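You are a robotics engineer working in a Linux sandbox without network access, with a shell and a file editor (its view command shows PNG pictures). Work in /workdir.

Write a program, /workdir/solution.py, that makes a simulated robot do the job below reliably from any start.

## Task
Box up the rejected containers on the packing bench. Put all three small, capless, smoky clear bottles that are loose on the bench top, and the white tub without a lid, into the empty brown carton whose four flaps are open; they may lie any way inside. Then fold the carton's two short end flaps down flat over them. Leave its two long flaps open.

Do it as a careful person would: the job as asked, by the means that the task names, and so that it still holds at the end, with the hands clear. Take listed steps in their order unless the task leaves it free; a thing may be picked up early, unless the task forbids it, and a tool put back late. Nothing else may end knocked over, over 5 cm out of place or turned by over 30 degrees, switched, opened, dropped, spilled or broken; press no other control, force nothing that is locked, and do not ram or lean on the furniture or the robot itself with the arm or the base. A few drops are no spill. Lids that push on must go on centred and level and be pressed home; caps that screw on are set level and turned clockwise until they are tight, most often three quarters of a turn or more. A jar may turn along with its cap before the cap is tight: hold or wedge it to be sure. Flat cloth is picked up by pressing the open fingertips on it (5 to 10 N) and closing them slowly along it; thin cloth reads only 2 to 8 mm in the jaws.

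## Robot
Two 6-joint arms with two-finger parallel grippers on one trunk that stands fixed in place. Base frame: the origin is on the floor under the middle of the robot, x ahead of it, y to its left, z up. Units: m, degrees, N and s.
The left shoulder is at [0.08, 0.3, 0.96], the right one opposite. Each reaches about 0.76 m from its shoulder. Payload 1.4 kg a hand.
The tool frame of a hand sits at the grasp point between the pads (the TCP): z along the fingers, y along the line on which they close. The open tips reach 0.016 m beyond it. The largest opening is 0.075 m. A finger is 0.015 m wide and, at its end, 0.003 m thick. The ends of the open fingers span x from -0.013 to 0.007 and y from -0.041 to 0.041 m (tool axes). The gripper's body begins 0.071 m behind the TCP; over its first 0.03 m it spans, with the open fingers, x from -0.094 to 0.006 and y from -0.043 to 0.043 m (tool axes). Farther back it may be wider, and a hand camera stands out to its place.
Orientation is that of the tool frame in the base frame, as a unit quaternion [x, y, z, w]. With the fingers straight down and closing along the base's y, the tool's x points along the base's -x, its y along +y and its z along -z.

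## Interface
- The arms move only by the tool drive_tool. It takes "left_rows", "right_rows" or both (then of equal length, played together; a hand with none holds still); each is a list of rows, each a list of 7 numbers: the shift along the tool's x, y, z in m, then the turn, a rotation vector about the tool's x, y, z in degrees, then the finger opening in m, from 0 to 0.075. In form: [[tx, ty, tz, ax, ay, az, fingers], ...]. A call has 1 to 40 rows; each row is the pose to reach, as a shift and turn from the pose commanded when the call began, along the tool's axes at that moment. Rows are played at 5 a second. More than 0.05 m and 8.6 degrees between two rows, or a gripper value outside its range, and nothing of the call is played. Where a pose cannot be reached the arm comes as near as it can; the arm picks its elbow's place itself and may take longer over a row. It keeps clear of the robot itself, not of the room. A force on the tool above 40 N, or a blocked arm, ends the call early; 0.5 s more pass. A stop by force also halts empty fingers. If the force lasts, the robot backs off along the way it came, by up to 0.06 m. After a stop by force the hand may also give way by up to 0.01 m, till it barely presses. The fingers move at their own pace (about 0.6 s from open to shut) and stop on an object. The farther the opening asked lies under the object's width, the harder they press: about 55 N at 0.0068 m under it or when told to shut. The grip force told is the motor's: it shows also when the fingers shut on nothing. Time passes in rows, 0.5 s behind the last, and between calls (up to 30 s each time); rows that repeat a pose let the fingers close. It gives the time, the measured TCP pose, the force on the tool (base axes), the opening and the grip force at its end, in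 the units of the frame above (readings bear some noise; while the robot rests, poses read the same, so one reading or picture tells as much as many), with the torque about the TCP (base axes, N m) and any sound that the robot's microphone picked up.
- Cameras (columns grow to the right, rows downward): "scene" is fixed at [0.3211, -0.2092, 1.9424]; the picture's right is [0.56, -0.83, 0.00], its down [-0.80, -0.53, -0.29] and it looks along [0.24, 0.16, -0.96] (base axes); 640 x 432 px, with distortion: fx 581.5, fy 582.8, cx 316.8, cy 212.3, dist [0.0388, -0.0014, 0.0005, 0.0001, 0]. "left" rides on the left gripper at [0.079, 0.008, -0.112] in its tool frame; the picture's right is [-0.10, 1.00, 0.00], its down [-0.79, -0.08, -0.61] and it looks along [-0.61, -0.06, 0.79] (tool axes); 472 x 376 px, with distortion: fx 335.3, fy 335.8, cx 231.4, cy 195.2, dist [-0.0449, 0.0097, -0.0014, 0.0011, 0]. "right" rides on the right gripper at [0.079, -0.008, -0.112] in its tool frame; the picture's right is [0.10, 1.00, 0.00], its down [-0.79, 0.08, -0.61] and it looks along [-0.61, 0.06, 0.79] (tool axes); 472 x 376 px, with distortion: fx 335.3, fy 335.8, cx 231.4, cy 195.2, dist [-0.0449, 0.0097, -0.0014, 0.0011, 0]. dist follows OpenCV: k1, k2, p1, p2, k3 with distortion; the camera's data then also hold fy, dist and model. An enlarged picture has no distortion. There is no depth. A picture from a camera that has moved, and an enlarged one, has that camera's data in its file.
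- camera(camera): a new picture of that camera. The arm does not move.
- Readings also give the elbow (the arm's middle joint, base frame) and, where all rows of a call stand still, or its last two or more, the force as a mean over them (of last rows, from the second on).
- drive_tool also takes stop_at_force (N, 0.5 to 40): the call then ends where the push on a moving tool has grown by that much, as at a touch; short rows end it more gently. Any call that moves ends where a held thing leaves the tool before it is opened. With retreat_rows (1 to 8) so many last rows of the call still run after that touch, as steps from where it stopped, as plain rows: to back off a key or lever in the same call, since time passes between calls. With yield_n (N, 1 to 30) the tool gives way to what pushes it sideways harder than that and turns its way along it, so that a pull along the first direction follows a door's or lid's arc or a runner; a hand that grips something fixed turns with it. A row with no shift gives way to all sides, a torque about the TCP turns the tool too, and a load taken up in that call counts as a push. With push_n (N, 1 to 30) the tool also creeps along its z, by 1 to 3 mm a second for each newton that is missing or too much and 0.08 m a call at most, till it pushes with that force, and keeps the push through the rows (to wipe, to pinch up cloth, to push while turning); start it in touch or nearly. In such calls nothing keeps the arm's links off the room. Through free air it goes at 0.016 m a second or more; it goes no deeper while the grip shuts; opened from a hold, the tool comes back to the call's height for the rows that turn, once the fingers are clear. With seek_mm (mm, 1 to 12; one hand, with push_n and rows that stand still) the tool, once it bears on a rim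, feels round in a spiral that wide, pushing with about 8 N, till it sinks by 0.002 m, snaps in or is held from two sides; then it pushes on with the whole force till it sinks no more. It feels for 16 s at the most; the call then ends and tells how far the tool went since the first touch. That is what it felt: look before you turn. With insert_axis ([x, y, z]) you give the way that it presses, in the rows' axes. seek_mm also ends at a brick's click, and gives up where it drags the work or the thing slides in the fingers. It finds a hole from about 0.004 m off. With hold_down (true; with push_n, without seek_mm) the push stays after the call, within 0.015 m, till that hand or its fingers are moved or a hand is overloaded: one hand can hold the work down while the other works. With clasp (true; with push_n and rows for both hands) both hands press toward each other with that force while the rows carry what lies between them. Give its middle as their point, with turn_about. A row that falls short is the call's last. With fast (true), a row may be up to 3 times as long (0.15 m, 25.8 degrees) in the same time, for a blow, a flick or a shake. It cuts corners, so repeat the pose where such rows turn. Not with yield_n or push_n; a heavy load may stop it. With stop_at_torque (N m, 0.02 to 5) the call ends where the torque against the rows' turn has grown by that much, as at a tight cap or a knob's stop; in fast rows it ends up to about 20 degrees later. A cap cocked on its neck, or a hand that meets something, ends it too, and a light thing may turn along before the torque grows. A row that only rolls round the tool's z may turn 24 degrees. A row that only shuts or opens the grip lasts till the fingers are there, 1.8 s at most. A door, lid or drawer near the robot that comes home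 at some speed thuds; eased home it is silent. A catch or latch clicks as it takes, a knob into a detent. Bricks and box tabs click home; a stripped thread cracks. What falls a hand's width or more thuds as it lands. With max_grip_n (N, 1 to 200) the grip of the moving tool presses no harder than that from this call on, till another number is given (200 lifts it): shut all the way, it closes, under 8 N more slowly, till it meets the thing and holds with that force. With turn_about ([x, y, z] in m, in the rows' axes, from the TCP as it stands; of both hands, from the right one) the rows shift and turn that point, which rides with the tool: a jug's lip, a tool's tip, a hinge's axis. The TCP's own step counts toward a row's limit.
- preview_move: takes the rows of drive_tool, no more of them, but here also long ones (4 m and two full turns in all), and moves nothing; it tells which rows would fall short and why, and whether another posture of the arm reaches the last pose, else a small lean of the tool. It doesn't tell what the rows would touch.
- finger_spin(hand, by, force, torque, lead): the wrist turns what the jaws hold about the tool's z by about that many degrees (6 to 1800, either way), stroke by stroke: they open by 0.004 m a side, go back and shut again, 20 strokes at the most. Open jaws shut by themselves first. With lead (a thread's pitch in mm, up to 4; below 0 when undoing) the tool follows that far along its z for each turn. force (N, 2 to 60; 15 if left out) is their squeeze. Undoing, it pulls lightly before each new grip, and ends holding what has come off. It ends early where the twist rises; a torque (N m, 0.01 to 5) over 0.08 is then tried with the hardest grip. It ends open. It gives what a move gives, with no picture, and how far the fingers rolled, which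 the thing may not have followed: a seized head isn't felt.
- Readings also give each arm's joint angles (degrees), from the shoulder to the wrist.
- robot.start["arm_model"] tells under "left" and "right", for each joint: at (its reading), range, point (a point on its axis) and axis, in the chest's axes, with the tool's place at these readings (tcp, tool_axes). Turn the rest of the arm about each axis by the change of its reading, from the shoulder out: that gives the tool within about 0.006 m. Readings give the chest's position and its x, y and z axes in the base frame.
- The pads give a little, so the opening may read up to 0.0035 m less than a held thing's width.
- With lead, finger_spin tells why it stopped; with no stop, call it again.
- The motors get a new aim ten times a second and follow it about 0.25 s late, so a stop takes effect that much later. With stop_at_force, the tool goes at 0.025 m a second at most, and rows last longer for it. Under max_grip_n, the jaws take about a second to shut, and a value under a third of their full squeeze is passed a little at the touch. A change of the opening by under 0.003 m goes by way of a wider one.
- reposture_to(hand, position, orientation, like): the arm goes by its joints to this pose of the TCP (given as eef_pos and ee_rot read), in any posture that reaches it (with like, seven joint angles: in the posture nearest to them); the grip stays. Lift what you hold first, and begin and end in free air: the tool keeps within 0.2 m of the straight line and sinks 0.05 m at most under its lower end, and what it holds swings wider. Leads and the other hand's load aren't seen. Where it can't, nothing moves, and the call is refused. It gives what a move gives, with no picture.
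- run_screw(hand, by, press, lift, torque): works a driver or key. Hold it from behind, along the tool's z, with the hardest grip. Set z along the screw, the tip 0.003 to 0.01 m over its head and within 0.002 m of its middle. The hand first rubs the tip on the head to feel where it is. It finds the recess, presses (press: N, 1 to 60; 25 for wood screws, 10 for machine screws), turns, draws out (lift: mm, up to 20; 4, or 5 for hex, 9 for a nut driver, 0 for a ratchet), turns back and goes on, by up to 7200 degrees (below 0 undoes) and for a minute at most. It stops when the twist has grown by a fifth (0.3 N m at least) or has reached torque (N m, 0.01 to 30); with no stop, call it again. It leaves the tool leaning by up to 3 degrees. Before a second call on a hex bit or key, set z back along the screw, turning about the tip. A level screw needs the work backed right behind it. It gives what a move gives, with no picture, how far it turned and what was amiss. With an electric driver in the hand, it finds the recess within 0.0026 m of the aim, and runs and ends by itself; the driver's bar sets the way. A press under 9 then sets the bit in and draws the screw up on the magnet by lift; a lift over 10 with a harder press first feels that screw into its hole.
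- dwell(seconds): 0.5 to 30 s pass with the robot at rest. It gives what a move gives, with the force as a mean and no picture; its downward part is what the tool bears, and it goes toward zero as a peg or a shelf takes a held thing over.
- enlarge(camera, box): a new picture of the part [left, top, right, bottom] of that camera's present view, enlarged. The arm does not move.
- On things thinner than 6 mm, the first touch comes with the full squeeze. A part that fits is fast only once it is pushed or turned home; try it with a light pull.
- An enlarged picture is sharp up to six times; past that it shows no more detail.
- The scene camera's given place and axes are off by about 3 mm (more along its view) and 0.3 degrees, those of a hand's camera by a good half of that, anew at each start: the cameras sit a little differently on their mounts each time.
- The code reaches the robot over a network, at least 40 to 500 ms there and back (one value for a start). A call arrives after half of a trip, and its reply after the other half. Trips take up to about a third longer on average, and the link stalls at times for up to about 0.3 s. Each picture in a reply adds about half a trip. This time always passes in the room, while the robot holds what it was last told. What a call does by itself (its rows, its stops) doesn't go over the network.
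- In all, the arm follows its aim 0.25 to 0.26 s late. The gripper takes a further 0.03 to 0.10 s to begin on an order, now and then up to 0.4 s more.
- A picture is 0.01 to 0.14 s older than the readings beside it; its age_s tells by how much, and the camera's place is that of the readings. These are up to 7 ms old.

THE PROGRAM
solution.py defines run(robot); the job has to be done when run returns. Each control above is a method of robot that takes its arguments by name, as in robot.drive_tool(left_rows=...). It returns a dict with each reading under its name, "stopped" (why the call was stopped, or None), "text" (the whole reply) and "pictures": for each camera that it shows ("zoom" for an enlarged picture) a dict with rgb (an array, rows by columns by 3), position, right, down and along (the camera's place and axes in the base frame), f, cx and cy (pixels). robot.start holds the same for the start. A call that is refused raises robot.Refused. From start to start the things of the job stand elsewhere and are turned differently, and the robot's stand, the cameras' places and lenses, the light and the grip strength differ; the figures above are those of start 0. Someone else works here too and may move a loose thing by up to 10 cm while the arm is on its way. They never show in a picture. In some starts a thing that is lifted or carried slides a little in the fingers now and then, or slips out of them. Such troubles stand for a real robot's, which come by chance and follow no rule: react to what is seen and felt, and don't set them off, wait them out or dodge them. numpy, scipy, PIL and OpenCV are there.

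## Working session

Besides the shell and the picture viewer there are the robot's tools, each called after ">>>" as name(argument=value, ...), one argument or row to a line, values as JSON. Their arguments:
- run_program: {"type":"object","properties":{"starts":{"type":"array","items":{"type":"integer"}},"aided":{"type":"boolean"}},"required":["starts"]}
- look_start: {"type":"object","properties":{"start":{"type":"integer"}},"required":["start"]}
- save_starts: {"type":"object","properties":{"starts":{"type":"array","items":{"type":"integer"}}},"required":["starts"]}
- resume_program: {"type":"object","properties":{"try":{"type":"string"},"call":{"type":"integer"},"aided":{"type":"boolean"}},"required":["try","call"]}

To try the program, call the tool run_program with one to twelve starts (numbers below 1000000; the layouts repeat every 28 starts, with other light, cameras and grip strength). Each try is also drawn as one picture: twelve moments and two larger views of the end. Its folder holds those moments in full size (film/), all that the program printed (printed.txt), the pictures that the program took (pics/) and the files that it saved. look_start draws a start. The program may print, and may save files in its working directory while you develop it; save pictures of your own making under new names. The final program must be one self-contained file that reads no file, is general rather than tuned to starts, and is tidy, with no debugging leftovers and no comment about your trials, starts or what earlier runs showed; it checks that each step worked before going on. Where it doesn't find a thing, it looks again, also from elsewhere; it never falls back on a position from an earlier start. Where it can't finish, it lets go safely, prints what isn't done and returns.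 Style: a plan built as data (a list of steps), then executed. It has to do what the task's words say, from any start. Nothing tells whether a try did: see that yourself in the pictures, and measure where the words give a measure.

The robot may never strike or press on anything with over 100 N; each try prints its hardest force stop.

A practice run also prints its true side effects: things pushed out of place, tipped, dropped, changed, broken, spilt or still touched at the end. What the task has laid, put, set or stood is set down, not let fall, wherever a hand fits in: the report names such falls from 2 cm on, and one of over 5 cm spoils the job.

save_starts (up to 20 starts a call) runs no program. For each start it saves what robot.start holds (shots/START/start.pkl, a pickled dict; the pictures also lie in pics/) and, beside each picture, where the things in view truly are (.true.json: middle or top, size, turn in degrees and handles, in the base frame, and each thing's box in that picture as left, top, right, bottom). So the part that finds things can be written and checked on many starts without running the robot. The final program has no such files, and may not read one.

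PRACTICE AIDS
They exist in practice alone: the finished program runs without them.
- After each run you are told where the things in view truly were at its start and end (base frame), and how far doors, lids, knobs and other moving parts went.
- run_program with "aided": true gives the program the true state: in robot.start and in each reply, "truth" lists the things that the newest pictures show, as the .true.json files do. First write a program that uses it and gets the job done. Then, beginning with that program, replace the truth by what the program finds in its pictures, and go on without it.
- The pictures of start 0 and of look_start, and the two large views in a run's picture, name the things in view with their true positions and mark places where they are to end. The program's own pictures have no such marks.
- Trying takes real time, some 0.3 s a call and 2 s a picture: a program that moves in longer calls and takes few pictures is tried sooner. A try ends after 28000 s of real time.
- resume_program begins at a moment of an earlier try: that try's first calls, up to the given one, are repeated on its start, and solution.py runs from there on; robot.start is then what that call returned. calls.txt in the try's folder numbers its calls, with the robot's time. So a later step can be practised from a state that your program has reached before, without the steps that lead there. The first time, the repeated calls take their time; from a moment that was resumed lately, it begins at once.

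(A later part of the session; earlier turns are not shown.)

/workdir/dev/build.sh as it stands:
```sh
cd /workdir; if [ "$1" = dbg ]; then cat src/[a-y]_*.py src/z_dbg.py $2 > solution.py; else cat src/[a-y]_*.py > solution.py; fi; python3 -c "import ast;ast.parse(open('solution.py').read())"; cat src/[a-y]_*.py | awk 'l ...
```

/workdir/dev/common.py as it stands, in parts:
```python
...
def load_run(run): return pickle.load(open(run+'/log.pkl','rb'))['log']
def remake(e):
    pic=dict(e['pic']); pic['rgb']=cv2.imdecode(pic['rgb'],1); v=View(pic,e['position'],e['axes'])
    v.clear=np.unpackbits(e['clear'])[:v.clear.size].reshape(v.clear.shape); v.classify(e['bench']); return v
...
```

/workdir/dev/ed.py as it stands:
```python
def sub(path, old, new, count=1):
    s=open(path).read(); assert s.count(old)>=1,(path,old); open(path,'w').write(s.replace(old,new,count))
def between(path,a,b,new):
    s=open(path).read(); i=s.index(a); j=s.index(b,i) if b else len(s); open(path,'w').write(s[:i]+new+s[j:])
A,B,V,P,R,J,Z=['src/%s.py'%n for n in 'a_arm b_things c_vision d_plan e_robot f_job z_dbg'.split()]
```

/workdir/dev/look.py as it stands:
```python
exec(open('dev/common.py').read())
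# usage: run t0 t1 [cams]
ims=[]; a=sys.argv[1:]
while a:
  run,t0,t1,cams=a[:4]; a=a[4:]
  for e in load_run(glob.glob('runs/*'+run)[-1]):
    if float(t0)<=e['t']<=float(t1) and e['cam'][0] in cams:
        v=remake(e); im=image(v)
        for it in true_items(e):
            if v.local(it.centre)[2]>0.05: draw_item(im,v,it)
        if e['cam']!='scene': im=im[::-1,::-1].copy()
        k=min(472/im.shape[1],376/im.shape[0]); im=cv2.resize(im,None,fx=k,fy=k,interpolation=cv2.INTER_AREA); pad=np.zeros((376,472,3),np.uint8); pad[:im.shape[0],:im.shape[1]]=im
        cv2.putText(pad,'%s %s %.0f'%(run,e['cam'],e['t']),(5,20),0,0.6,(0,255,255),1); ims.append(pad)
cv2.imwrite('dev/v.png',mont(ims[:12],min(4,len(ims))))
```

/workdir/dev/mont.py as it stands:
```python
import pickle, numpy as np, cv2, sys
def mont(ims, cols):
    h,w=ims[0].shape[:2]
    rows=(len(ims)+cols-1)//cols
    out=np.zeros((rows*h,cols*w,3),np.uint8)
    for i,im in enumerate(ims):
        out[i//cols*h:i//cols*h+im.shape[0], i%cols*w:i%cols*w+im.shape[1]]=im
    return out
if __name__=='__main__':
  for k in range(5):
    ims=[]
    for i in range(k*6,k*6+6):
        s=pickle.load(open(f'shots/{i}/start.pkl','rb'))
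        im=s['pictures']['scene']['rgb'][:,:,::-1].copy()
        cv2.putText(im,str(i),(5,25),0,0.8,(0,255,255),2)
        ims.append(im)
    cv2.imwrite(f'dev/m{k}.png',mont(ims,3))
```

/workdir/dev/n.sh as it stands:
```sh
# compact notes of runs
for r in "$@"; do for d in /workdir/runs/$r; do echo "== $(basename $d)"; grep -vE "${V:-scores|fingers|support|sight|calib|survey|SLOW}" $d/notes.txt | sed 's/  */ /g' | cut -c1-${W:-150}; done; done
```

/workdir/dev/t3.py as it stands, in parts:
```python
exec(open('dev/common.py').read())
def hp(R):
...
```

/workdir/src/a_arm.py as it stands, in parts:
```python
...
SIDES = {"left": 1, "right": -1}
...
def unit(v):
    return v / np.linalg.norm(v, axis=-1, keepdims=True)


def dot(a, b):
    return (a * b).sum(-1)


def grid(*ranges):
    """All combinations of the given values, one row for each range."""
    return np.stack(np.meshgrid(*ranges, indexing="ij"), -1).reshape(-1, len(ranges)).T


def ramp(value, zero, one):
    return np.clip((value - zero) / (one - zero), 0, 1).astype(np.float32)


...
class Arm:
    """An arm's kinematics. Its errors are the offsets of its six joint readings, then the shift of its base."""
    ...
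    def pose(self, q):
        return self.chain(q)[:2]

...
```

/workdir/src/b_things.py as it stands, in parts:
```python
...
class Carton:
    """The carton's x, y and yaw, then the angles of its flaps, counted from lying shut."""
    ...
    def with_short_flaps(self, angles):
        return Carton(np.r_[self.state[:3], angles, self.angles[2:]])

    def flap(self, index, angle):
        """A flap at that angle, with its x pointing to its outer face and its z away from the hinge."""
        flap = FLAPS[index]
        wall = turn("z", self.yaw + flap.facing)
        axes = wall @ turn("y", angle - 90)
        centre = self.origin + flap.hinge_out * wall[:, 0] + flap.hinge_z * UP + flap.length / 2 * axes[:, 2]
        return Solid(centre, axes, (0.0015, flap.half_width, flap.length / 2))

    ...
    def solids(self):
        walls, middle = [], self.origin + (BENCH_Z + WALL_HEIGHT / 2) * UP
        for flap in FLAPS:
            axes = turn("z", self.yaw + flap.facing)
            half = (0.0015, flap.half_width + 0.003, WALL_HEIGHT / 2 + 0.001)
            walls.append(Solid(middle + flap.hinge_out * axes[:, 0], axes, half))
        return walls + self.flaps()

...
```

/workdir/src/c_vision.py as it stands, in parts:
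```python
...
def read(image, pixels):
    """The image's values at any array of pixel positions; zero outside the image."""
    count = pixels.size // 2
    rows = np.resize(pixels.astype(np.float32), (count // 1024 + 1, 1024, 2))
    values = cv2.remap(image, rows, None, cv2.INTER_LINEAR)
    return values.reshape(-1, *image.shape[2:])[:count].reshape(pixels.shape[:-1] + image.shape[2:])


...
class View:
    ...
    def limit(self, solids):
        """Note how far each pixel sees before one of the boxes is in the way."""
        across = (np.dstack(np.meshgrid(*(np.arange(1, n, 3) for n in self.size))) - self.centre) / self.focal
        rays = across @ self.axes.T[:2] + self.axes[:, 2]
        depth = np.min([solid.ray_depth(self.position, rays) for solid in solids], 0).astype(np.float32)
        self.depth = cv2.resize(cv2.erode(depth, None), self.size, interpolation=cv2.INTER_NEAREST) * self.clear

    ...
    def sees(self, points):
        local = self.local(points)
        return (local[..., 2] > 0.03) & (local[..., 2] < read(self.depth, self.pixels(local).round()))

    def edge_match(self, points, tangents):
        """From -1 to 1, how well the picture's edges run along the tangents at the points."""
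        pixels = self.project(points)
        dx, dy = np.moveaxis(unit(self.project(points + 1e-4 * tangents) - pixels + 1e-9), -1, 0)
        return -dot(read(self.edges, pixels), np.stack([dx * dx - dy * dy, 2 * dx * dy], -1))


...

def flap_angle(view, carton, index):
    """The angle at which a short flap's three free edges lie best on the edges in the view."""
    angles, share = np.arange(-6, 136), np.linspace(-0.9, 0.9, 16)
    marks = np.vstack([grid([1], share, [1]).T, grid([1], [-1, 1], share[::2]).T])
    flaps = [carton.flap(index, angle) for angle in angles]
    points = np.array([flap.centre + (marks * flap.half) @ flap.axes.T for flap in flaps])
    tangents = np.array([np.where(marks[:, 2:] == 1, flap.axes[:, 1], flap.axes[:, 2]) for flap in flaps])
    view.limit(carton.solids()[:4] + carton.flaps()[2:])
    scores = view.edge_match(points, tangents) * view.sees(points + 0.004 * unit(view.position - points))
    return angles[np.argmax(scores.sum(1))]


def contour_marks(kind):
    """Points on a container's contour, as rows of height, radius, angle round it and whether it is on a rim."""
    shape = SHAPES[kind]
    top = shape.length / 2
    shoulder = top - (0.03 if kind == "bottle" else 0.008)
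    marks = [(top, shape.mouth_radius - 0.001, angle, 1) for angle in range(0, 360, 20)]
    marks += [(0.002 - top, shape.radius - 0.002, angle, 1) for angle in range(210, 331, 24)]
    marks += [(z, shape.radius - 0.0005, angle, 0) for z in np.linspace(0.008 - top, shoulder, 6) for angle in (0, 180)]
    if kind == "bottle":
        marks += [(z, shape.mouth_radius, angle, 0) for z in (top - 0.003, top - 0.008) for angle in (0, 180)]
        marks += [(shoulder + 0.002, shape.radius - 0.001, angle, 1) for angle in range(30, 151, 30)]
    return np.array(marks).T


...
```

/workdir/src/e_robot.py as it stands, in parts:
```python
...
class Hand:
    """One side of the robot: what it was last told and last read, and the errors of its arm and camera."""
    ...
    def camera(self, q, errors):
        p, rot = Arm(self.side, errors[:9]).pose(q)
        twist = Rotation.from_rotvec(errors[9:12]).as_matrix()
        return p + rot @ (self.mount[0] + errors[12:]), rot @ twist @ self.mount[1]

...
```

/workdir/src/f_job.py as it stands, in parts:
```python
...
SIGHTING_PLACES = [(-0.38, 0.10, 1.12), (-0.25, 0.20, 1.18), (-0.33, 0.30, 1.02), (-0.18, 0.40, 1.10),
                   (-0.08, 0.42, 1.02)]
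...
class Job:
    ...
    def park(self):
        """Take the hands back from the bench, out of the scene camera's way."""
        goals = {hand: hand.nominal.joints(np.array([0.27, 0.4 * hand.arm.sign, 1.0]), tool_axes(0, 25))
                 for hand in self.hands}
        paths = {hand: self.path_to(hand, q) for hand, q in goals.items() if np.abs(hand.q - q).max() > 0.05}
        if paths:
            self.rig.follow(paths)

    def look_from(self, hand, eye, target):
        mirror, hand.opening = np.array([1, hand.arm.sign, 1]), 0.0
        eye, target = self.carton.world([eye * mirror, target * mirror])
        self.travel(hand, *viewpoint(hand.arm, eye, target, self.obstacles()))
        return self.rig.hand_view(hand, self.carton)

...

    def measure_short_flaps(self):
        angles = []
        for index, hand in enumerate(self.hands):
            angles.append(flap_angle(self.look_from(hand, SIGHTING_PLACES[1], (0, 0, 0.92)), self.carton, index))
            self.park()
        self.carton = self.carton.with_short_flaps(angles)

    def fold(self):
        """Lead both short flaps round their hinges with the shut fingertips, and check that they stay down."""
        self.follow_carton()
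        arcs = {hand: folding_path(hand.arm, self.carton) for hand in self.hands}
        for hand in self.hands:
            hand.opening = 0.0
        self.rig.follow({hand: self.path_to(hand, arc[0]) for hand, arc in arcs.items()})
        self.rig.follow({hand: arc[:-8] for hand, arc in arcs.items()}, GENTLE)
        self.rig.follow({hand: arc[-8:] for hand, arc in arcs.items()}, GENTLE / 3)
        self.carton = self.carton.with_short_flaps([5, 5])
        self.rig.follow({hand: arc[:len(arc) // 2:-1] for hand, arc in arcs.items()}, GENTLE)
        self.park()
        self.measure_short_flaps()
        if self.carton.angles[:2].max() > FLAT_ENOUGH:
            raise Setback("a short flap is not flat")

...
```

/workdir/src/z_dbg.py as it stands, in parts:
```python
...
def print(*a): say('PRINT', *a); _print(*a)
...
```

View /workdir/dev/v.png

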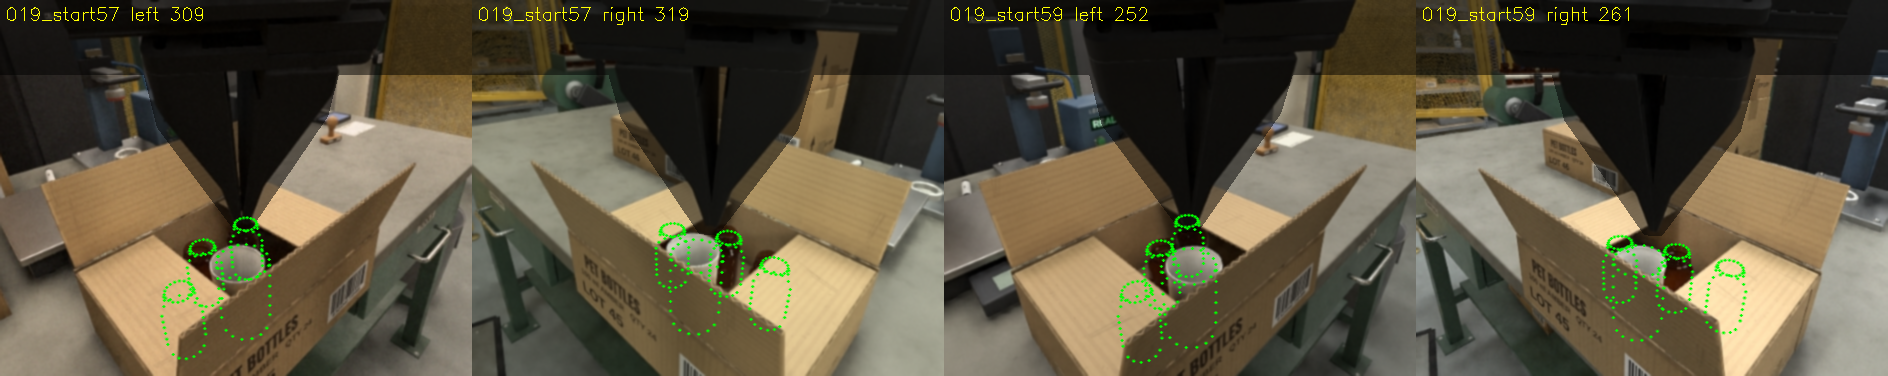

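```bash
cd /workdir; cat > dev/f1.py <<'E'
exec(open('dev/common.py').read())
def curve(view,carton,index,edge_on=True):
    angles, share = np.arange(-6, 136), np.linspace(-0.9, 0.9, 16)
    marks = np.vstack([grid([1], share, [1]).T, grid([1], [-1, 1], share[::2]).T])
    flaps = [carton.flap(index, angle) for angle in angles]
    points = np.array([flap.centre + (marks * flap.half) @ flap.axes.T for flap in flaps])
    tangents = np.array([np.where(marks[:, 2:] == 1, flap.axes[:, 1], flap.axes[:, 2]) for flap in flaps])
    view.limit(carton.solids()[:4] + carton.flaps()[2:])
    scores = view.edge_match(points, tangents) * view.sees(points + 0.004 * unit(view.position - points))
    facing=np.array([abs(unit(view.position-f.centre)@f.axes[:,0]) for f in flaps])
    return angles, scores.sum(1), facing
def top(a,s):
    k=np.argmax(s); m=np.abs(a-a[k])>12
    return '%4d:%5.1f (%4d:%5.1f)'%(a[k],s[k],a[m][np.argmax(s[m])],s[m].max())
for run in sorted(glob.glob('runs/019_*')):
    L=load_run(run); es=[e for e in L if e['step'].startswith('fold') and e['cam']!='scene'][:2]
    c=Carton(es[0]['carton']); vs=[remake(e) for e in es]
    for i in (0,1):
        cs=[curve(v,c,i) for v in vs]; a=cs[0][0]
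        print(run[5:],i,*[top(a,x[1]) for x in cs],'| sum',top(a,sum(x[1] for x in cs)),'| weighted',top(a,sum(x[1]*ramp(x[2],0.05,0.25) for x in cs)))
E
OMP_NUM_THREADS=1 python3 dev/f1.py
```

```text
019_start103 0    2: 15.8 ( 106:  5.7)   29:  3.9 (  67:  2.2) | sum    2: 16.8 ( 106:  7.0) | weighted    2: 16.8 (  15:  3.8)
019_start103 1  113:  7.9 (  98:  6.6)    1: 14.5 ( 112:  6.3) | sum    1: 17.4 ( 112: 13.5) | weighted    1: 17.4 (  89:  9.1)
019_start110 0    0: 16.1 (  13:  5.6)   32:  4.7 (   2:  3.0) | sum    1: 18.6 ( 103:  5.9) | weighted    1: 18.6 (  14:  5.2)
019_start110 1  109:  5.8 ( 123:  5.2)    0: 15.1 ( 102:  4.0) | sum    0: 18.0 ( 102:  8.8) | weighted    0: 18.0 (  87:  6.2)
019_start57 0    0: 18.2 (  58:  4.5)   36:  5.7 (   5:  4.1) | sum    1: 21.7 (  58:  5.5) | weighted    1: 21.7 (  58:  5.5)
019_start57 1   37:  6.0 (   2:  4.9)   99: 19.6 (   0: 17.4) | sum    1: 22.2 (  99: 20.3) | weighted    1: 22.2 (  59:  5.2)
019_start59 0    1: 19.1 ( 100:  6.7)   33:  5.6 (  -1:  4.5) | sum    1: 23.0 (  33:  7.4) | weighted    1: 23.0 (  60:  4.8)
019_start59 1   35:  6.5 (   2:  6.4)   -1: 17.5 (  90:  5.1) | sum    2: 23.0 (  35:  7.5) | weighted    2: 23.0 (  67:  5.3)
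019_start76 0    1: 17.2 ( 103:  6.1)   35:  6.6 (   2:  5.0) | sum    1: 22.2 (  35:  8.7) | weighted    1: 22.2 (  18:  5.0)
019_start76 1   34:  5.5 ( 122:  4.1)    1: 18.2 ( 101:  7.2) | sum    1: 22.1 ( 101:  9.9) | weighted    1: 22.1 (  90:  6.5)
019_start81 0    1: 17.9 ( 103:  5.3)   33:  6.3 (   2:  5.4) | sum    1: 23.3 (  33:  5.7) | weighted    1: 23.3 (  65:  5.3)
019_start81 1   34:  6.2 (  -2:  4.3)    0: 18.2 (  88:  6.2) | sum    1: 22.1 (  88:  7.3) | weighted    1: 22.1 (  88:  6.1)
```

```bash
cd /workdir; cat > /tmp/e.py <<'E'
exec(open('dev/ed.py').read())
between(V,'def flap_angle(','def contour_marks','''def flap_angle(views, carton, index):
    """The angle at which a short flap's three free edges lie best on the edges in the views."""
    angles, share = np.arange(-6, 136), np.linspace(-0.9, 0.9, 16)
    marks = np.vstack([grid([1], share, [1]).T, grid([1], [-1, 1], share[::2]).T])
    flaps = [carton.flap(index, angle) for angle in angles]
    points = np.array([flap.centre + (marks * flap.half) @ flap.axes.T for flap in flaps])
    tangents = np.array([np.where(marks[:, 2:] == 1, flap.axes[:, 1], flap.axes[:, 2]) for flap in flaps])
    normals, scores = np.array([flap.axes[:, :1].T for flap in flaps]), 0
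    for view in views:
        view.limit(carton.solids()[:4] + carton.flaps()[2:])
        rays = unit(view.position - points)
        face_on = ramp(np.abs(dot(rays, normals)), 0.05, 0.25)  # seen edge-on, a flap would match any straight line
        scores += (view.edge_match(points, tangents) * view.sees(points + 0.004 * rays) * face_on).sum(1)
    return angles[np.argmax(scores)]


''')
between(J,'    def measure_short_flaps','    def fold','''    def measure_short_flaps(self):
        views = []
        for hand in self.hands:
            views.append(self.look_from(hand, SIGHTING_PLACES[1], (0, 0, 0.92)))
            self.park()
        self.carton = self.carton.with_short_flaps([flap_angle(views, self.carton, index) for index in (0, 1)])

''')
E
python3 /tmp/e.py; cat > dev/f2.py <<'E'
exec(open('dev/common.py').read())
import re
for run in sorted(glob.glob('runs/01[79]_*')):
    if not os.path.exists(run+'/log.pkl'): continue
    L=load_run(run); cal=[l for l in open(run+'/notes.txt') if ' calib ' in l]
    if len(cal)<2: continue
    vs=[]
    for side,line in zip(SIDES,cal):
        n=[np.array(x.split(),float) for x in re.findall(r'\[([^\]]*)\]',line)]
        err=np.r_[np.radians(n[0]),n[1]/1e3,np.radians(n[2]),n[3]/1e3]
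        e=[e for e in L if e['step'].startswith('calib') and e['cam']==side][1]
        h=Hand.__new__(Hand); h.side=side; p,rot=Arm(side).pose(e['q']); h.mount=(e['position']-p)@rot, rot.T@e['axes']
        e=dict(e); e['position'],e['axes']=h.camera(e['q'],err); vs.append(remake(e))
    c=Carton([e for e in L if e['step'].startswith('find the cont')][0]['carton'])
    es=[e for e in L if e['step'].startswith('fold') and e['cam']!='scene'][:2]
    print(run,c.angles[:2],[flap_angle(vs,c,i) for i in (0,1)], len(es)==2 and [flap_angle([remake(e) for e in es],Carton(es[0]['carton']),i) for i in (0,1)])
E
OMP_NUM_THREADS=1 python3 dev/f2.py
```

```text
runs/017_start64 [102.83 100.05] [np.int64(101), np.int64(98)] [np.int64(0), np.int64(-1)]
runs/017_start76 [ 99.58 102.76] [np.int64(98), np.int64(104)] False
runs/017_start77 [ 99.99 103.17] [np.int64(95), np.int64(98)] [np.int64(0), np.int64(1)]
runs/017_start78 [102.82 100.05] [np.int64(102), np.int64(95)] [np.int64(1), np.int64(1)]
runs/017_start81 [102.73 100.03] [np.int64(101), np.int64(93)] False
runs/017_start83 [102.54  99.89] [np.int64(99), np.int64(92)] [np.int64(0), np.int64(1)]
runs/019_start103 [102.32 100.02] [np.int64(102), np.int64(94)] [np.int64(2), np.int64(1)]
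runs/019_start110 [102.29 100.05] [np.int64(101), np.int64(94)] [np.int64(1), np.int64(0)]
runs/019_start57 [ 99.4  103.53] [np.int64(120), np.int64(106)] [np.int64(1), np.int64(1)]
runs/019_start59 [102.26 100.11] [np.int64(103), np.int64(99)] [np.int64(1), np.int64(2)]
runs/019_start76 [ 99.64 102.97] [np.int64(98), np.int64(104)] [np.int64(1), np.int64(1)]
runs/019_start81 [102.66 100.08] [np.int64(101), np.int64(98)] [np.int64(1), np.int64(1)]
```

```bash
cd /workdir; sh dev/build.sh dbg; grep -n "def flap_angle" solution.py
```

```text
1226
454:def flap_angle(views, carton, index):
```

>>> run_program(
  starts=[117,119,120,129,139,123],
  aided=true,
)

```text
start 117: the program ran to its end; ended at 298 s after 119 calls; force stops 0; side effects: none; picture: runs/020_start117/film.png
truly, at the start (base frame, m): retained sample bottle middle [0.699, -0.254, 0.862], turned -3.0 degrees; bench carton middle [0.6, 0.0, 0.871], turned -90.0 degrees; retained sample bottle middle [0.509, 0.331, 0.862], turned -33.0 degrees; cracked bottle middle [0.647, -0.408, 0.862], turned -56.0 degrees; small tub middle [0.696, 0.387, 0.869], turned 178.0 degrees; bench carton first short flap middle [0.6, -0.162, 0.968], turned to 100.0 degrees (shut 0.0, open 115.0); bench carton second short flap middle [0.6, 0.164, 0.968], turned to 103.0 degrees (shut 0.0, open 115.0); tool drawer middle [0.624, -0.4, 0.695], slid to 0.0 (shut 0.0, open 0.36); bench carton second long flap middle [0.48, 0.0, 0.972], turned to 109.0 degrees (shut 0.0, open 115.0); bench carton first long flap middle [0.717, 0.0, 0.973], turned to 106.0 degrees (shut 0.0, open 115.0)
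truly, at the end (base frame, m): retained sample bottle middle [0.608, 0.065, 0.868], turned 64.0 degrees; bench carton middle [0.6, 0.0, 0.871], turned -90.0 degrees; retained sample bottle middle [0.642, -0.05, 0.868], turned -82.0 degrees; cracked bottle middle [0.646, 0.022, 0.868], turned 11.0 degrees; small tub middle [0.58, 0.008, 0.875], turned 100.0 degrees; bench carton first short flap middle [0.6, -0.104, 0.92], turned to -0.0 degrees (shut 0.0, open 115.0); bench carton second short flap middle [0.6, 0.104, 0.92], turned to -0.0 degrees (shut 0.0, open 115.0); bench carton second long flap middle [0.481, 0.0, 0.972], turned to 109.2 degrees (shut 0.0, open 115.0)
truly, parts that move: bench carton first short flap turns from 0 (shut) to 115 (open) degrees: 100 at the start, -0 to 100 on the way, -0 at the end; bench carton second short flap turns from 0 (shut) to 115 (open) degrees: 103 at the start, -0 to 103 on the way, -0 at the end; tool drawer slides from 0 (shut) to 360 (open) mm: 0 at the start, 0 to 0 on the way, 0 at the end; bench carton second long flap turns from 0 (shut) to 115 (open) degrees: 109 at the start, 109 to 109.2 on the way, 109.2 at the end; bench carton first long flap turns from 0 (shut) to 115 (open) degrees: 106 at the start, 106 to 106.1 on the way, 106.1 at the end; packed carton first long flap turns from 0 (shut) to 115 (open) degrees: 3.7 at the start, 3.7 to 3.7 on the way, 3.7 at the end; packed carton second short flap turns from 0 (shut) to 115 (open) degrees: -0 at the start, -0 to -0 on the way, -0 at the end; packed carton second long flap turns from 0 (shut) to 115 (open) degrees: 6.7 at the start, 6.7 to 6.7 on the way, 6.7 at the end
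The containers are in the carton and its short flaps are down.

start 119: the program ran to its end; ended at 275 s after 121 calls; force stops 0; side effects: none; picture: runs/020_start119/film.png
truly, at the start (base frame, m): retained sample bottle middle [0.606, -0.218, 0.862], turned -85.0 degrees; bench carton middle [0.573, 0.04, 0.871], turned 84.0 degrees; retained sample bottle middle [0.596, 0.392, 0.862], turned 101.0 degrees; cracked bottle middle [0.503, -0.248, 0.862], turned -34.0 degrees; small tub middle [0.673, 0.508, 0.869], turned -66.0 degrees; bench carton first short flap middle [0.59, 0.201, 0.968], turned to 100.0 degrees (shut 0.0, open 115.0); bench carton second short flap middle [0.556, -0.123, 0.968], turned to 103.0 degrees (shut 0.0, open 115.0); bench carton first long flap middle [0.456, 0.052, 0.973], turned to 106.0 degrees (shut 0.0, open 115.0); tool drawer middle [0.624, -0.35, 0.695], slid to 0.0 (shut 0.0, open 0.36); bench carton second long flap middle [0.692, 0.027, 0.972], turned to 109.0 degrees (shut 0.0, open 115.0)
truly, at the end (base frame, m): retained sample bottle middle [0.571, 0.123, 0.868], turned -26.0 degrees; bench carton middle [0.573, 0.04, 0.871], turned 84.0 degrees; retained sample bottle middle [0.57, -0.059, 0.868], turned 14.0 degrees; cracked bottle middle [0.617, 0.069, 0.868], turned 2.0 degrees; small tub middle [0.567, 0.042, 0.875], turned -155.0 degrees; bench carton first short flap middle [0.584, 0.144, 0.92], turned to -0.0 degrees (shut 0.0, open 115.0); bench carton second short flap middle [0.562, -0.064, 0.92], turned to -0.0 degrees (shut 0.0, open 115.0); bench carton first long flap middle [0.457, 0.052, 0.973], turned to 106.1 degrees (shut 0.0, open 115.0)
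truly, parts that move: bench carton first short flap turns from 0 (shut) to 115 (open) degrees: 100 at the start, -0 to 100 on the way, -0 at the end; bench carton second short flap turns from 0 (shut) to 115 (open) degrees: 103 at the start, -0 to 103 on the way, -0 at the end; bench carton first long flap turns from 0 (shut) to 115 (open) degrees: 106 at the start, 106 to 106.1 on the way, 106.1 at the end; tool drawer slides from 0 (shut) to 360 (open) mm: 0 at the start, 0 to 0 on the way, 0 at the end; bench carton second long flap turns from 0 (shut) to 115 (open) degrees: 109 at the start, 109 to 109.2 on the way, 109.2 at the end; scale tare button slides from 0 (shut) to 5 (open) mm: -0 at the start, -0 to -0 on the way, -0 at the end; packed carton first long flap turns from 0 (shut) to 115 (open) degrees: 3.7 at the start, 3.7 to 3.7 on the way, 3.7 at the end; packed carton second short flap turns from 0 (shut) to 115 (open) degrees: -0 at the start, -0 to -0 on the way, -0 at the end
The containers are in the carton and its short flaps are down.

start 120: the program ran to its end; ended at 329 s after 129 calls; force stops 0; side effects: none; picture: runs/020_start120/film.png
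truly, at the start (base frame, m): retained sample bottle middle [0.636, -0.251, 0.862], turned -92.0 degrees; bench carton middle [0.575, -0.051, 0.871], turned -94.0 degrees; retained sample bottle middle [0.516, 0.201, 0.862], turned 119.0 degrees; cracked bottle middle [0.681, -0.356, 0.862], turned 149.0 degrees; small tub middle [0.541, 0.421, 0.869], turned -49.0 degrees; bench carton first short flap middle [0.563, -0.212, 0.968], turned to 100.0 degrees (shut 0.0, open 115.0); bench carton second short flap middle [0.587, 0.113, 0.968], turned to 103.0 degrees (shut 0.0, open 115.0); bench carton second long flap middle [0.456, -0.042, 0.972], turned to 109.0 degrees (shut 0.0, open 115.0); tool drawer middle [0.624, -0.4, 0.695], slid to 0.0 (shut 0.0, open 0.36); bench carton first long flap middle [0.692, -0.06, 0.973], turned to 106.0 degrees (shut 0.0, open 115.0)
truly, at the end (base frame, m): retained sample bottle middle [0.547, 0.03, 0.868], turned -89.0 degrees; bench carton middle [0.576, -0.051, 0.871], turned -94.0 degrees; retained sample bottle middle [0.567, -0.091, 0.868], turned 49.0 degrees; cracked bottle middle [0.625, 0.019, 0.868], turned -148.0 degrees; small tub middle [0.612, -0.056, 0.875], turned -105.0 degrees; bench carton first short flap middle [0.568, -0.155, 0.92], turned to -0.0 degrees (shut 0.0, open 115.0); bench carton second short flap middle [0.583, 0.053, 0.92], turned to -0.0 degrees (shut 0.0, open 115.0); bench carton second long flap middle [0.456, -0.042, 0.972], turned to 109.2 degrees (shut 0.0, open 115.0)
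truly, parts that move: bench carton first short flap turns from 0 (shut) to 115 (open) degrees: 100 at the start, -0 to 100 on the way, -0 at the end; bench carton second short flap turns from 0 (shut) to 115 (open) degrees: 103 at the start, -0 to 103 on the way, -0 at the end; bench carton second long flap turns from 0 (shut) to 115 (open) degrees: 109 at the start, 109 to 109.2 on the way, 109.2 at the end; tool drawer slides from 0 (shut) to 360 (open) mm: 0 at the start, 0 to 0 on the way, 0 at the end; bench carton first long flap turns from 0 (shut) to 115 (open) degrees: 106 at the start, 106 to 106.1 on the way, 106.1 at the end; packed carton first long flap turns from 0 (shut) to 115 (open) degrees: 3.7 at the start, 3.7 to 3.7 on the way, 3.7 at the end; packed carton second short flap turns from 0 (shut) to 115 (open) degrees: -0 at the start, -0 to -0 on the way, -0 at the end; scale tare button slides from 0 (shut) to 5 (open) mm: -0 at the start, -0 to -0 on the way, -0 at the end
pack container 1 of 4: the bottle is not in the right hand
The containers are in the carton and its short flaps are down.

start 129: the program ran to its end; ended at 292 s after 131 calls; force stops 0; side effects: none; picture: runs/020_start129/film.png
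truly, at the start (base frame, m): retained sample bottle middle [0.674, -0.202, 0.862], turned 19.0 degrees; bench carton middle [0.6, 0.0, 0.871], turned -90.0 degrees; retained sample bottle middle [0.64, 0.345, 0.862], turned 149.0 degrees; cracked bottle middle [0.525, -0.217, 0.862], turned 100.0 degrees; small tub middle [0.572, 0.221, 0.869], turned 22.0 degrees; bench carton first short flap middle [0.6, -0.162, 0.968], turned to 100.0 degrees (shut 0.0, open 115.0); bench carton second short flap middle [0.6, 0.164, 0.968], turned to 103.0 degrees (shut 0.0, open 115.0); tool drawer middle [0.624, -0.4, 0.695], slid to 0.0 (shut 0.0, open 0.36); bench carton second long flap middle [0.48, 0.0, 0.972], turned to 109.0 degrees (shut 0.0, open 115.0); bench carton first long flap middle [0.717, 0.0, 0.973], turned to 106.0 degrees (shut 0.0, open 115.0)
truly, at the end (base frame, m): retained sample bottle middle [0.59, 0.085, 0.868], turned 28.0 degrees; bench carton middle [0.6, 0.0, 0.871], turned -90.0 degrees; retained sample bottle middle [0.626, -0.08, 0.868], turned 70.0 degrees; cracked bottle middle [0.643, 0.021, 0.868], turned 141.0 degrees; small tub middle [0.593, 0.002, 0.875], turned 35.0 degrees; bench carton first short flap middle [0.6, -0.104, 0.92], turned to -0.0 degrees (shut 0.0, open 115.0); bench carton second short flap middle [0.6, 0.104, 0.92], turned to -0.0 degrees (shut 0.0, open 115.0)
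truly, parts that move: bench carton first short flap turns from 0 (shut) to 115 (open) degrees: 100 at the start, -0 to 100 on the way, -0 at the end; bench carton second short flap turns from 0 (shut) to 115 (open) degrees: 103 at the start, -0 to 103 on the way, -0 at the end; tool drawer slides from 0 (shut) to 360 (open) mm: 0 at the start, 0 to 0 on the way, 0 at the end; bench carton second long flap turns from 0 (shut) to 115 (open) degrees: 109 at the start, 109 to 109.1 on the way, 109.1 at the end; bench carton first long flap turns from 0 (shut) to 115 (open) degrees: 106 at the start, 106 to 106.1 on the way, 106.1 at the end; packed carton first long flap turns from 0 (shut) to 115 (open) degrees: 3.7 at the start, 3.7 to 3.7 on the way, 3.7 at the end; packed carton second short flap turns from 0 (shut) to 115 (open) degrees: -0 at the start, -0 to -0 on the way, -0 at the end; packed carton second long flap turns from 0 (shut) to 115 (open) degrees: 6.7 at the start, 6.7 to 6.7 on the way, 6.7 at the end
pack container 2 of 4: the bottle is no longer where it was
pack container 3 of 4: the tub is no longer where it was
The containers are in the carton and its short flaps are down.

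start 139: the program ran to its end; ended at 356 s after 120 calls; force stops 0; side effects: none; picture: runs/020_start139/film.png
truly, at the start (base frame, m): retained sample bottle middle [0.579, -0.251, 0.862], turned 36.0 degrees; bench carton middle [0.6, -0.05, 0.871], turned -90.0 degrees; retained sample bottle middle [0.503, 0.186, 0.862], turned 180.0 degrees; cracked bottle middle [0.687, -0.343, 0.862], turned 26.0 degrees; small tub middle [0.678, 0.262, 0.869], turned 87.0 degrees; bench carton first short flap middle [0.6, -0.212, 0.968], turned to 100.0 degrees (shut 0.0, open 115.0); bench carton second short flap middle [0.6, 0.114, 0.968], turned to 103.0 degrees (shut 0.0, open 115.0); bench carton second long flap middle [0.48, -0.05, 0.972], turned to 109.0 degrees (shut 0.0, open 115.0); tool drawer middle [0.624, -0.45, 0.695], slid to 0.0 (shut 0.0, open 0.36); bench carton first long flap middle [0.717, -0.05, 0.973], turned to 106.0 degrees (shut 0.0, open 115.0); packed carton first long flap middle [0.817, 0.418, 0.928], turned to 3.7 degrees (shut 0.0, open 115.0)
truly, at the end (base frame, m): retained sample bottle middle [0.572, -0.01, 0.868], turned 49.0 degrees; bench carton middle [0.6, -0.05, 0.871], turned -90.0 degrees; retained sample bottle middle [0.582, -0.066, 0.868], turned 122.0 degrees; cracked bottle middle [0.625, 0.027, 0.868], turned 105.0 degrees; small tub middle [0.655, -0.033, 0.875], turned 68.0 degrees; bench carton first short flap middle [0.6, -0.154, 0.92], turned to -0.0 degrees (shut 0.0, open 115.0); bench carton second short flap middle [0.6, 0.054, 0.92], turned to -0.0 degrees (shut 0.0, open 115.0); bench carton second long flap middle [0.48, -0.05, 0.972], turned to 109.2 degrees (shut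 0.0, open 115.0)
truly, parts that move: bench carton first short flap turns from 0 (shut) to 115 (open) degrees: 100 at the start, -0 to 100 on the way, -0 at the end; bench carton second short flap turns from 0 (shut) to 115 (open) degrees: 103 at the start, -0 to 103.1 on the way, -0 at the end; bench carton second long flap turns from 0 (shut) to 115 (open) degrees: 109 at the start, 109 to 109.2 on the way, 109.2 at the end; tool drawer slides from 0 (shut) to 360 (open) mm: 0 at the start, 0 to 0 on the way, 0 at the end; bench carton first long flap turns from 0 (shut) to 115 (open) degrees: 106 at the start, 106 to 106.2 on the way, 106.2 at the end; packed carton first long flap turns from 0 (shut) to 115 (open) degrees: 3.7 at the start, 3.7 to 3.7 on the way, 3.7 at the end; scale tare button slides from 0 (shut) to 5 (open) mm: -0 at the start, -0 to -0 on the way, -0 at the end; packed carton second short flap turns from 0 (shut) to 115 (open) degrees: -0 at the start, -0 to -0 on the way, -0 at the end
The containers are in the carton and its short flaps are down.

start 123: the program ran to its end; ended at 317 s after 120 calls; force stops 0; side effects: none; picture: runs/020_start123/film.png
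truly, at the start (base frame, m): retained sample bottle middle [0.519, -0.28, 0.862], turned 65.0 degrees; bench carton middle [0.6, 0.0, 0.871], turned -90.0 degrees; retained sample bottle middle [0.513, 0.217, 0.862], turned 116.0 degrees; cracked bottle middle [0.624, -0.411, 0.862], turned 113.0 degrees; small tub middle [0.682, 0.305, 0.869], turned 23.0 degrees; bench carton first short flap middle [0.6, -0.162, 0.968], turned to 100.0 degrees (shut 0.0, open 115.0); bench carton second short flap middle [0.6, 0.164, 0.968], turned to 103.0 degrees (shut 0.0, open 115.0); bench carton second long flap middle [0.48, 0.0, 0.972], turned to 109.0 degrees (shut 0.0, open 115.0); tool drawer middle [0.624, -0.4, 0.695], slid to 0.0 (shut 0.0, open 0.36); bench carton first long flap middle [0.717, 0.0, 0.973], turned to 106.0 degrees (shut 0.0, open 115.0)
truly, at the end (base frame, m): retained sample bottle middle [0.586, -0.001, 0.868], turned 139.0 degrees; bench carton middle [0.6, 0.0, 0.871], turned -90.0 degrees; retained sample bottle middle [0.609, -0.068, 0.868], turned 108.0 degrees; cracked bottle middle [0.617, 0.066, 0.868], turned 175.0 degrees; small tub middle [0.657, -0.007, 0.875], turned 3.0 degrees; bench carton first short flap middle [0.6, -0.104, 0.92], turned to -0.0 degrees (shut 0.0, open 115.0); bench carton second short flap middle [0.6, 0.104, 0.92], turned to -0.0 degrees (shut 0.0, open 115.0)
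truly, parts that move: bench carton first short flap turns from 0 (shut) to 115 (open) degrees: 100 at the start, -0 to 100 on the way, -0 at the end; bench carton second short flap turns from 0 (shut) to 115 (open) degrees: 103 at the start, -0 to 103 on the way, -0 at the end; bench carton second long flap turns from 0 (shut) to 115 (open) degrees: 109 at the start, 109 to 109.2 on the way, 109.2 at the end; tool drawer slides from 0 (shut) to 360 (open) mm: 0 at the start, 0 to 0 on the way, 0 at the end; bench carton first long flap turns from 0 (shut) to 115 (open) degrees: 106 at the start, 106 to 106.1 on the way, 106.1 at the end; scale tare button slides from 0 (shut) to 5 (open) mm: -0 at the start, -0 to -0 on the way, -0 at the end; packed carton first long flap turns from 0 (shut) to 115 (open) degrees: 3.7 at the start, 3.7 to 3.7 on the way, 3.7 at the end; packed carton second short flap turns from 0 (shut) to 115 (open) degrees: -0 at the start, -0 to -0 on the way, -0 at the end
The containers are in the carton and its short flaps are down.
```

```bash
cd /workdir; V='scores|support|calib|SLOW' W=170 sh dev/n.sh 020_start120 020_start129; grep -E "flap angle|force|path gap|STOP" runs/020_*/notes.txt | cut -c1-150
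```

```text
== 020_start120
 4.5 carton now [575.1 -57. -4.1 102.8 99.5 108.8 105.7]
 49.2 survey carton [575.1 -57. ] -4.1 e [ 0.1 -6. ] loose b[515, 195]e[-1, -6, 0] b[681, -362]e[0, -6, 0] b[636, -257]e[0, -6, 0] t[542, 415]e[1, -6, -1] packed
 49.2 grasp right b[681, -362]e[0, -6, 0] -5/58 score -0
 56.4 sight [ 0.6 -5.1 8.6] 0.34
 59.1 sight [-4.2 -9.7 8.6] 0.38
 65.8 fingers 0.0 0.0002
 65.8 PRINT pack container 1 of 4: the bottle is not in the right hand
 73.6 survey carton [575.1 -57. ] -4.1 e [ 0.1 -6. ] loose b[515, 195]e[-1, -6, 0] b[754, -374]e[0, -7, 0] b[638, -260]e[2, -9, 0] t[542, 415]e[1, -6, -1] packed
 73.6 grasp left t[542, 415]e[1, -6, -1] 15/58 score -0
 78.8 sight [ 5.3 4.9 -0.3] 0.47
 81.1 sight [0.1 0.6 0.9] 0.59
 85.4 fingers 0.0 0.06
 105.3 fingers 0.075 0.0749
 105.3 released at [ 43.9 -16. 880.7] tilt 6 -42/59
 119.5 survey carton [575.1 -57. ] -4.1 e [ 0.1 -6. ] loose b[515, 195]e[-1, -6, 0] b[754, -374]e[0, -7, 0] b[638, -260]e[2, -9, 0] packed t[612, -62]e[1, -6, -1]
 119.5 grasp right b[754, -374]e[0, -7, 0] -5/62 score -0
 133.9 sight [-1.2 3.1 2.8] 0.60
 136.9 sight [6.3 1. 0.5] 0.62
 142.6 fingers 0.0 0.0324
 161.0 fingers 0.05 0.0504
 161.0 released at [ 44.5 90.1 873.6] tilt 7 56/56
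 171.4 survey carton [575.1 -57. ] -4.1 e [ 0.1 -6. ] loose b[515, 195]e[-1, -6, 0] b[638, -260]e[2, -9, 0] packed b[624, 12]e[-1, -7, 0] t[612, -62]e[1, -6, -1]
 171.4 grasp left b[515, 195]e[-1, -6, 0] -20/62 score -1
 185.3 sight [ 4.4 -0.2 0.2] 0.57
 187.6 sight [ 2.1 -0.9 1.1] 0.62
 192.7 fingers 0.0 0.0314
 211.9 fingers 0.049 0.0492
 211.9 released at [-15.3 -62.6 879. ] tilt 13 -85/60
 213.9 path gap 5
 222.6 survey carton [575.1 -57. ] -4.1 e [ 0.1 -6. ] loose b[636, -257]e[0, -6, 0] packed b[567, -97]e[1, -6, 0] b[624, 12]e[-1, -7, 0] t[612, -62]e[0, -6, -1]
 222.6 grasp right b[636, -257]e[0, -6, 0] 65/66 score -16
 237.1 sight [0.1 2.7 2.6] 0.55
 239.4 sight [-2.4 -3.5 -0.7] 0.53
 244.8 fingers 0.0 0.0336
 262.8 fingers 0.052 0.0516
 262.8 released at [-30.6 90.2 876.6] tilt 14 73/54
 272.9 survey carton [575.1 -57. ] -4.1 e [ 0.1 -6. ] loose packed b[567, -97]e[1, -6, 0] b[624, 12]e[-1, -7, 0] b[547, 24]e[0, -6, 0] t[612, -62]e[0, -6, -1]
 328.7 flap angle 0
 328.7 flap angle 2
 328.7 PRINT The containers are in the carton and its short flaps are down.
 328.7 dwells 4 flaps [('first short flap', -0.0), ('second short flap', -0.0), ('second long flap', 109.2), ('first long flap', 106.1)]
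== 020_start129
 5.0 carton now [599.5 -0.3 -0.1 101.8 99.1 108.2 104.7]
 49.7 survey carton [599.5 -0.3] -0.1 e [-0.5 -0.3] loose b[672, -203]e[-2, -1, 0] b[638, 342]e[-2, -3, 0] b[522, -213]e[-3, 4, 0] t[572, 220]e[0, -1, -1] packed
 49.7 grasp left b[638, 342]e[-2, -3, 0] 5/58 score -0
 56.1 sight [0.8 3.6 2.8] 0.60
 58.4 sight [4.1 2.6 0.1] 0.64
 63.1 fingers 0.0 0.0319
 82.8 fingers 0.05 0.0499
 82.8 released at [ 15.4 -93. 877.9] tilt 15 -61/59
 94.5 survey carton [599.5 -0.3] -0.1 e [-0.5 -0.3] loose b[673, -202]e[-1, 0, 0] b[522, -213]e[-3, 4, 0] t[572, 220]e[0, -1, -1] packed b[623, -80]e[-3, 0, 0]
 94.5 grasp right b[522, -213]e[-3, 4, 0] 55/62 score -3
 100.1 PRINT pack container 2 of 4: the bottle is no longer where it was
 106.4 survey carton [599.5 -0.3] -0.1 e [-0.5 -0.3] loose b[672, -203]e[-2, -1, 0] b[558, -267]e[-1, 4, 0] t[572, 220]e[0, -1, -1] packed b[622, -79]e[-4, 1, 0]
 106.4 grasp right b[558, -267]e[-1, 4, 0] 5/58 score -0
 112.3 sight [ 4.4 -2.5 -0.6] 0.59
 114.7 sight [ 0.2 -0.3 0.6] 0.62
 120.0 fingers 0.0 0.0328
 136.5 fingers 0.051 0.0508
 136.5 released at [ 46.5 30.4 874.6] tilt 2 41/57
 147.1 survey carton [599.5 -0.3] -0.1 e [-0.5 -0.3] loose b[672, -203]e[-2, -1, 0] t[572, 220]e[0, -1, -1] packed b[640, 20]e[-1, -1, 0] b[623, -80]e[-3, 0, 0]
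 147.1 grasp left t[572, 220]e[0, -1, -1] -65/66 score -4
 153.1 sight [-1. -3.1 1.9] 0.57
 155.5 PRINT pack container 3 of 4: the tub is no longer where it was
 162.6 survey carton [599.5 -0.3] -0.1 e [-0.5 -0.3] loose b[672, -203]e[-2, -1, 0] t[572, 220]e[0, -1, -1] packed b[640, 20]e[-1, -1, 0] b[622, -79]e[-4, 1, 0]
 162.6 grasp left t[572, 220]e[0, -1, -1] -75/62 score -8
 168.5 sight [-0.5 -4.9 1.8] 0.61
 170.7 sight [-0.3 1.3 2.8] 0.48
 175.0 fingers 0.0 0.0603
 176.9 path gap 4
 192.1 fingers 0.075 0.0751
 192.1 released at [ 0.2 -16.6 883.9] tilt 9 -61/53
 202.2 survey carton [599.5 -0.3] -0.1 e [-0.5 -0.3] loose b[672, -203]e[-2, -1, 0] packed b[623, -80]e[-3, 0, 0] b[643, 21]e[0, 0, 0] t[593, 3]e[0, 0, -1]
 202.2 grasp right b[672, -203]e[-2, -1, 0] 65/66 score -9
 209.3 sight [-1.7 -5.7 0.9] 0.59
 211.6 sight [ 0.2 1.9 -1.2] 0.56
 216.2 fingers 0.0 0.0333
 234.7 fingers 0.051 0.0513
 234.7 released at [-15.6 88.2 872.3] tilt 9 72/59
 245.4 survey carton [599.5 -0.3] -0.1 e [-0.5 -0.3] loose packed b[587, 82]e[-2, -3, 0] b[623, -80]e[-3, 0, 0] b[643, 21]e[0, 0, 0] t[593, 3]e[0, 0, -1]
 292.2 flap angle -1
 292.2 flap angle 0
 292.2 PRINT The containers are in the carton and its short flaps are down.
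 292.2 dwells 2 flaps [('first short flap', -0.0), ('second short flap', -0.0), ('second long flap', 109.1), ('first long flap', 106.1)]
runs/020_start117/notes.txt: 194.2   force 18 [40.7, 117.9]
runs/020_start117/notes.txt: 194.2   path gap 5
runs/020_start117/notes.txt: 297.9   flap angle 0
runs/020_start117/notes.txt: 297.9   flap angle 1
runs/020_start119/notes.txt: 274.6   flap angle 0
runs/020_start119/notes.txt: 274.6   flap angle -1
runs/020_start120/notes.txt: 213.9   path gap 5
runs/020_start120/notes.txt: 328.7   flap angle 0
runs/020_start120/notes.txt: 328.7   flap angle 2
runs/020_start123/notes.txt: 316.6   flap angle 0
runs/020_start123/notes.txt: 316.6   flap angle 2
runs/020_start129/notes.txt: 176.9   path gap 4
runs/020_start129/notes.txt: 292.2   flap angle -1
runs/020_start129/notes.txt: 292.2   flap angle 0
runs/020_start139/notes.txt: 173.9   path gap 4
runs/020_start139/notes.txt: 355.6   flap angle 0
runs/020_start139/notes.txt: 355.6   flap angle 1
```

```bash
cd /workdir; python3 dev/look.py 020_start120 55 60 r 020_start129 152 156 l 020_start129 168 171 l
```

```text
(no output)
```

View /workdir/dev/v.png

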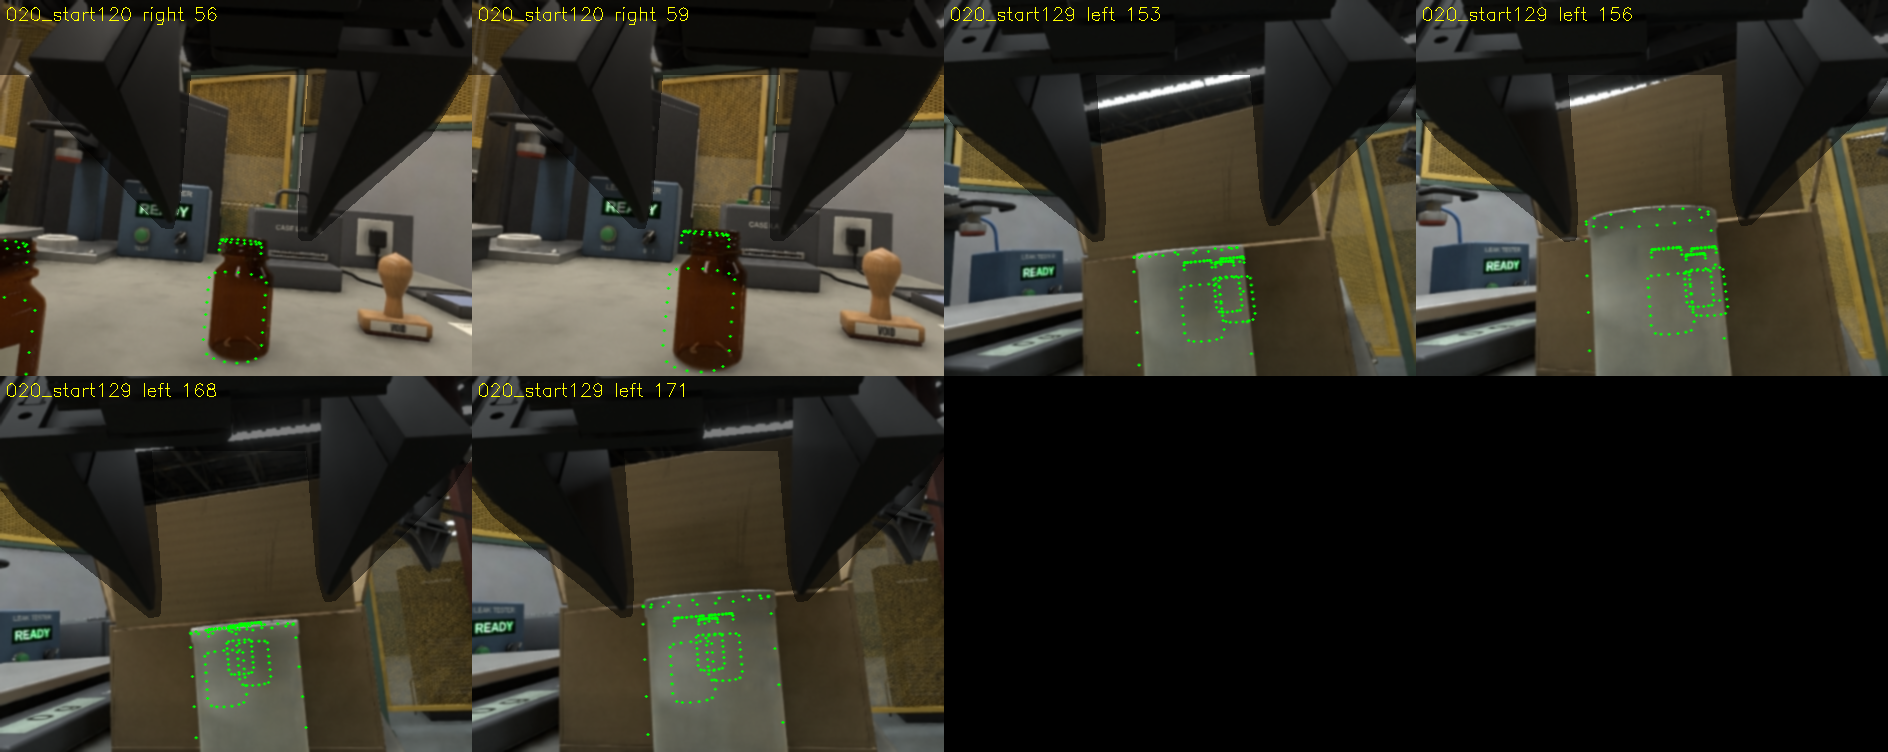

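```bash
cd /workdir; cat > dev/s9.py <<'E'
import glob,re,collections
d=collections.defaultdict(list)
for f in sorted(glob.glob('runs/01[3-9]*/notes.txt')+glob.glob('runs/02*/notes.txt')):
    k=None
    for l in open(f):
        m=re.search(r' grasp \w+ (\w~?)',l)
        if m: k=m.group(1)
        m=re.search(r'sight .* (\d\.\d\d)$',l)
        if m: d[k].append((float(m.group(1)),f[5:-10]))
for k,v in d.items():
    v.sort(); print(k,len(v),v[:8],v[len(v)//2])
E
python3 dev/s9.py; grep -c "no longer" runs/01[3-9]*/notes.txt runs/02*/notes.txt | grep -v ":0"
```

```text
b 132 [(0.34, '020_start120'), (0.38, '020_start120'), (0.44, '019_start59'), (0.45, '020_start119'), (0.48, '013_start82'), (0.48, '017_start83'), (0.49, '019_start57'), (0.5, '013_start75')] (0.6, '013_start73')
t 45 [(0.46, '017_start76'), (0.46, '020_start119'), (0.47, '013_start74'), (0.47, '020_start120'), (0.48, '017_start64'), (0.48, '017_start76'), (0.48, '020_start129'), (0.49, '013_start82')] (0.53, '019_start81')
b~ 2 [(0.53, '017_start64'), (0.55, '017_start64')] (0.55, '017_start64')
runs/013_start74/notes.txt:1
runs/013_start82/notes.txt:1
runs/017_start76/notes.txt:5
runs/017_start77/notes.txt:1
runs/017_start78/notes.txt:1
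runs/017_start81/notes.txt:7
runs/019_start57/notes.txt:1
runs/020_start129/notes.txt:2
```

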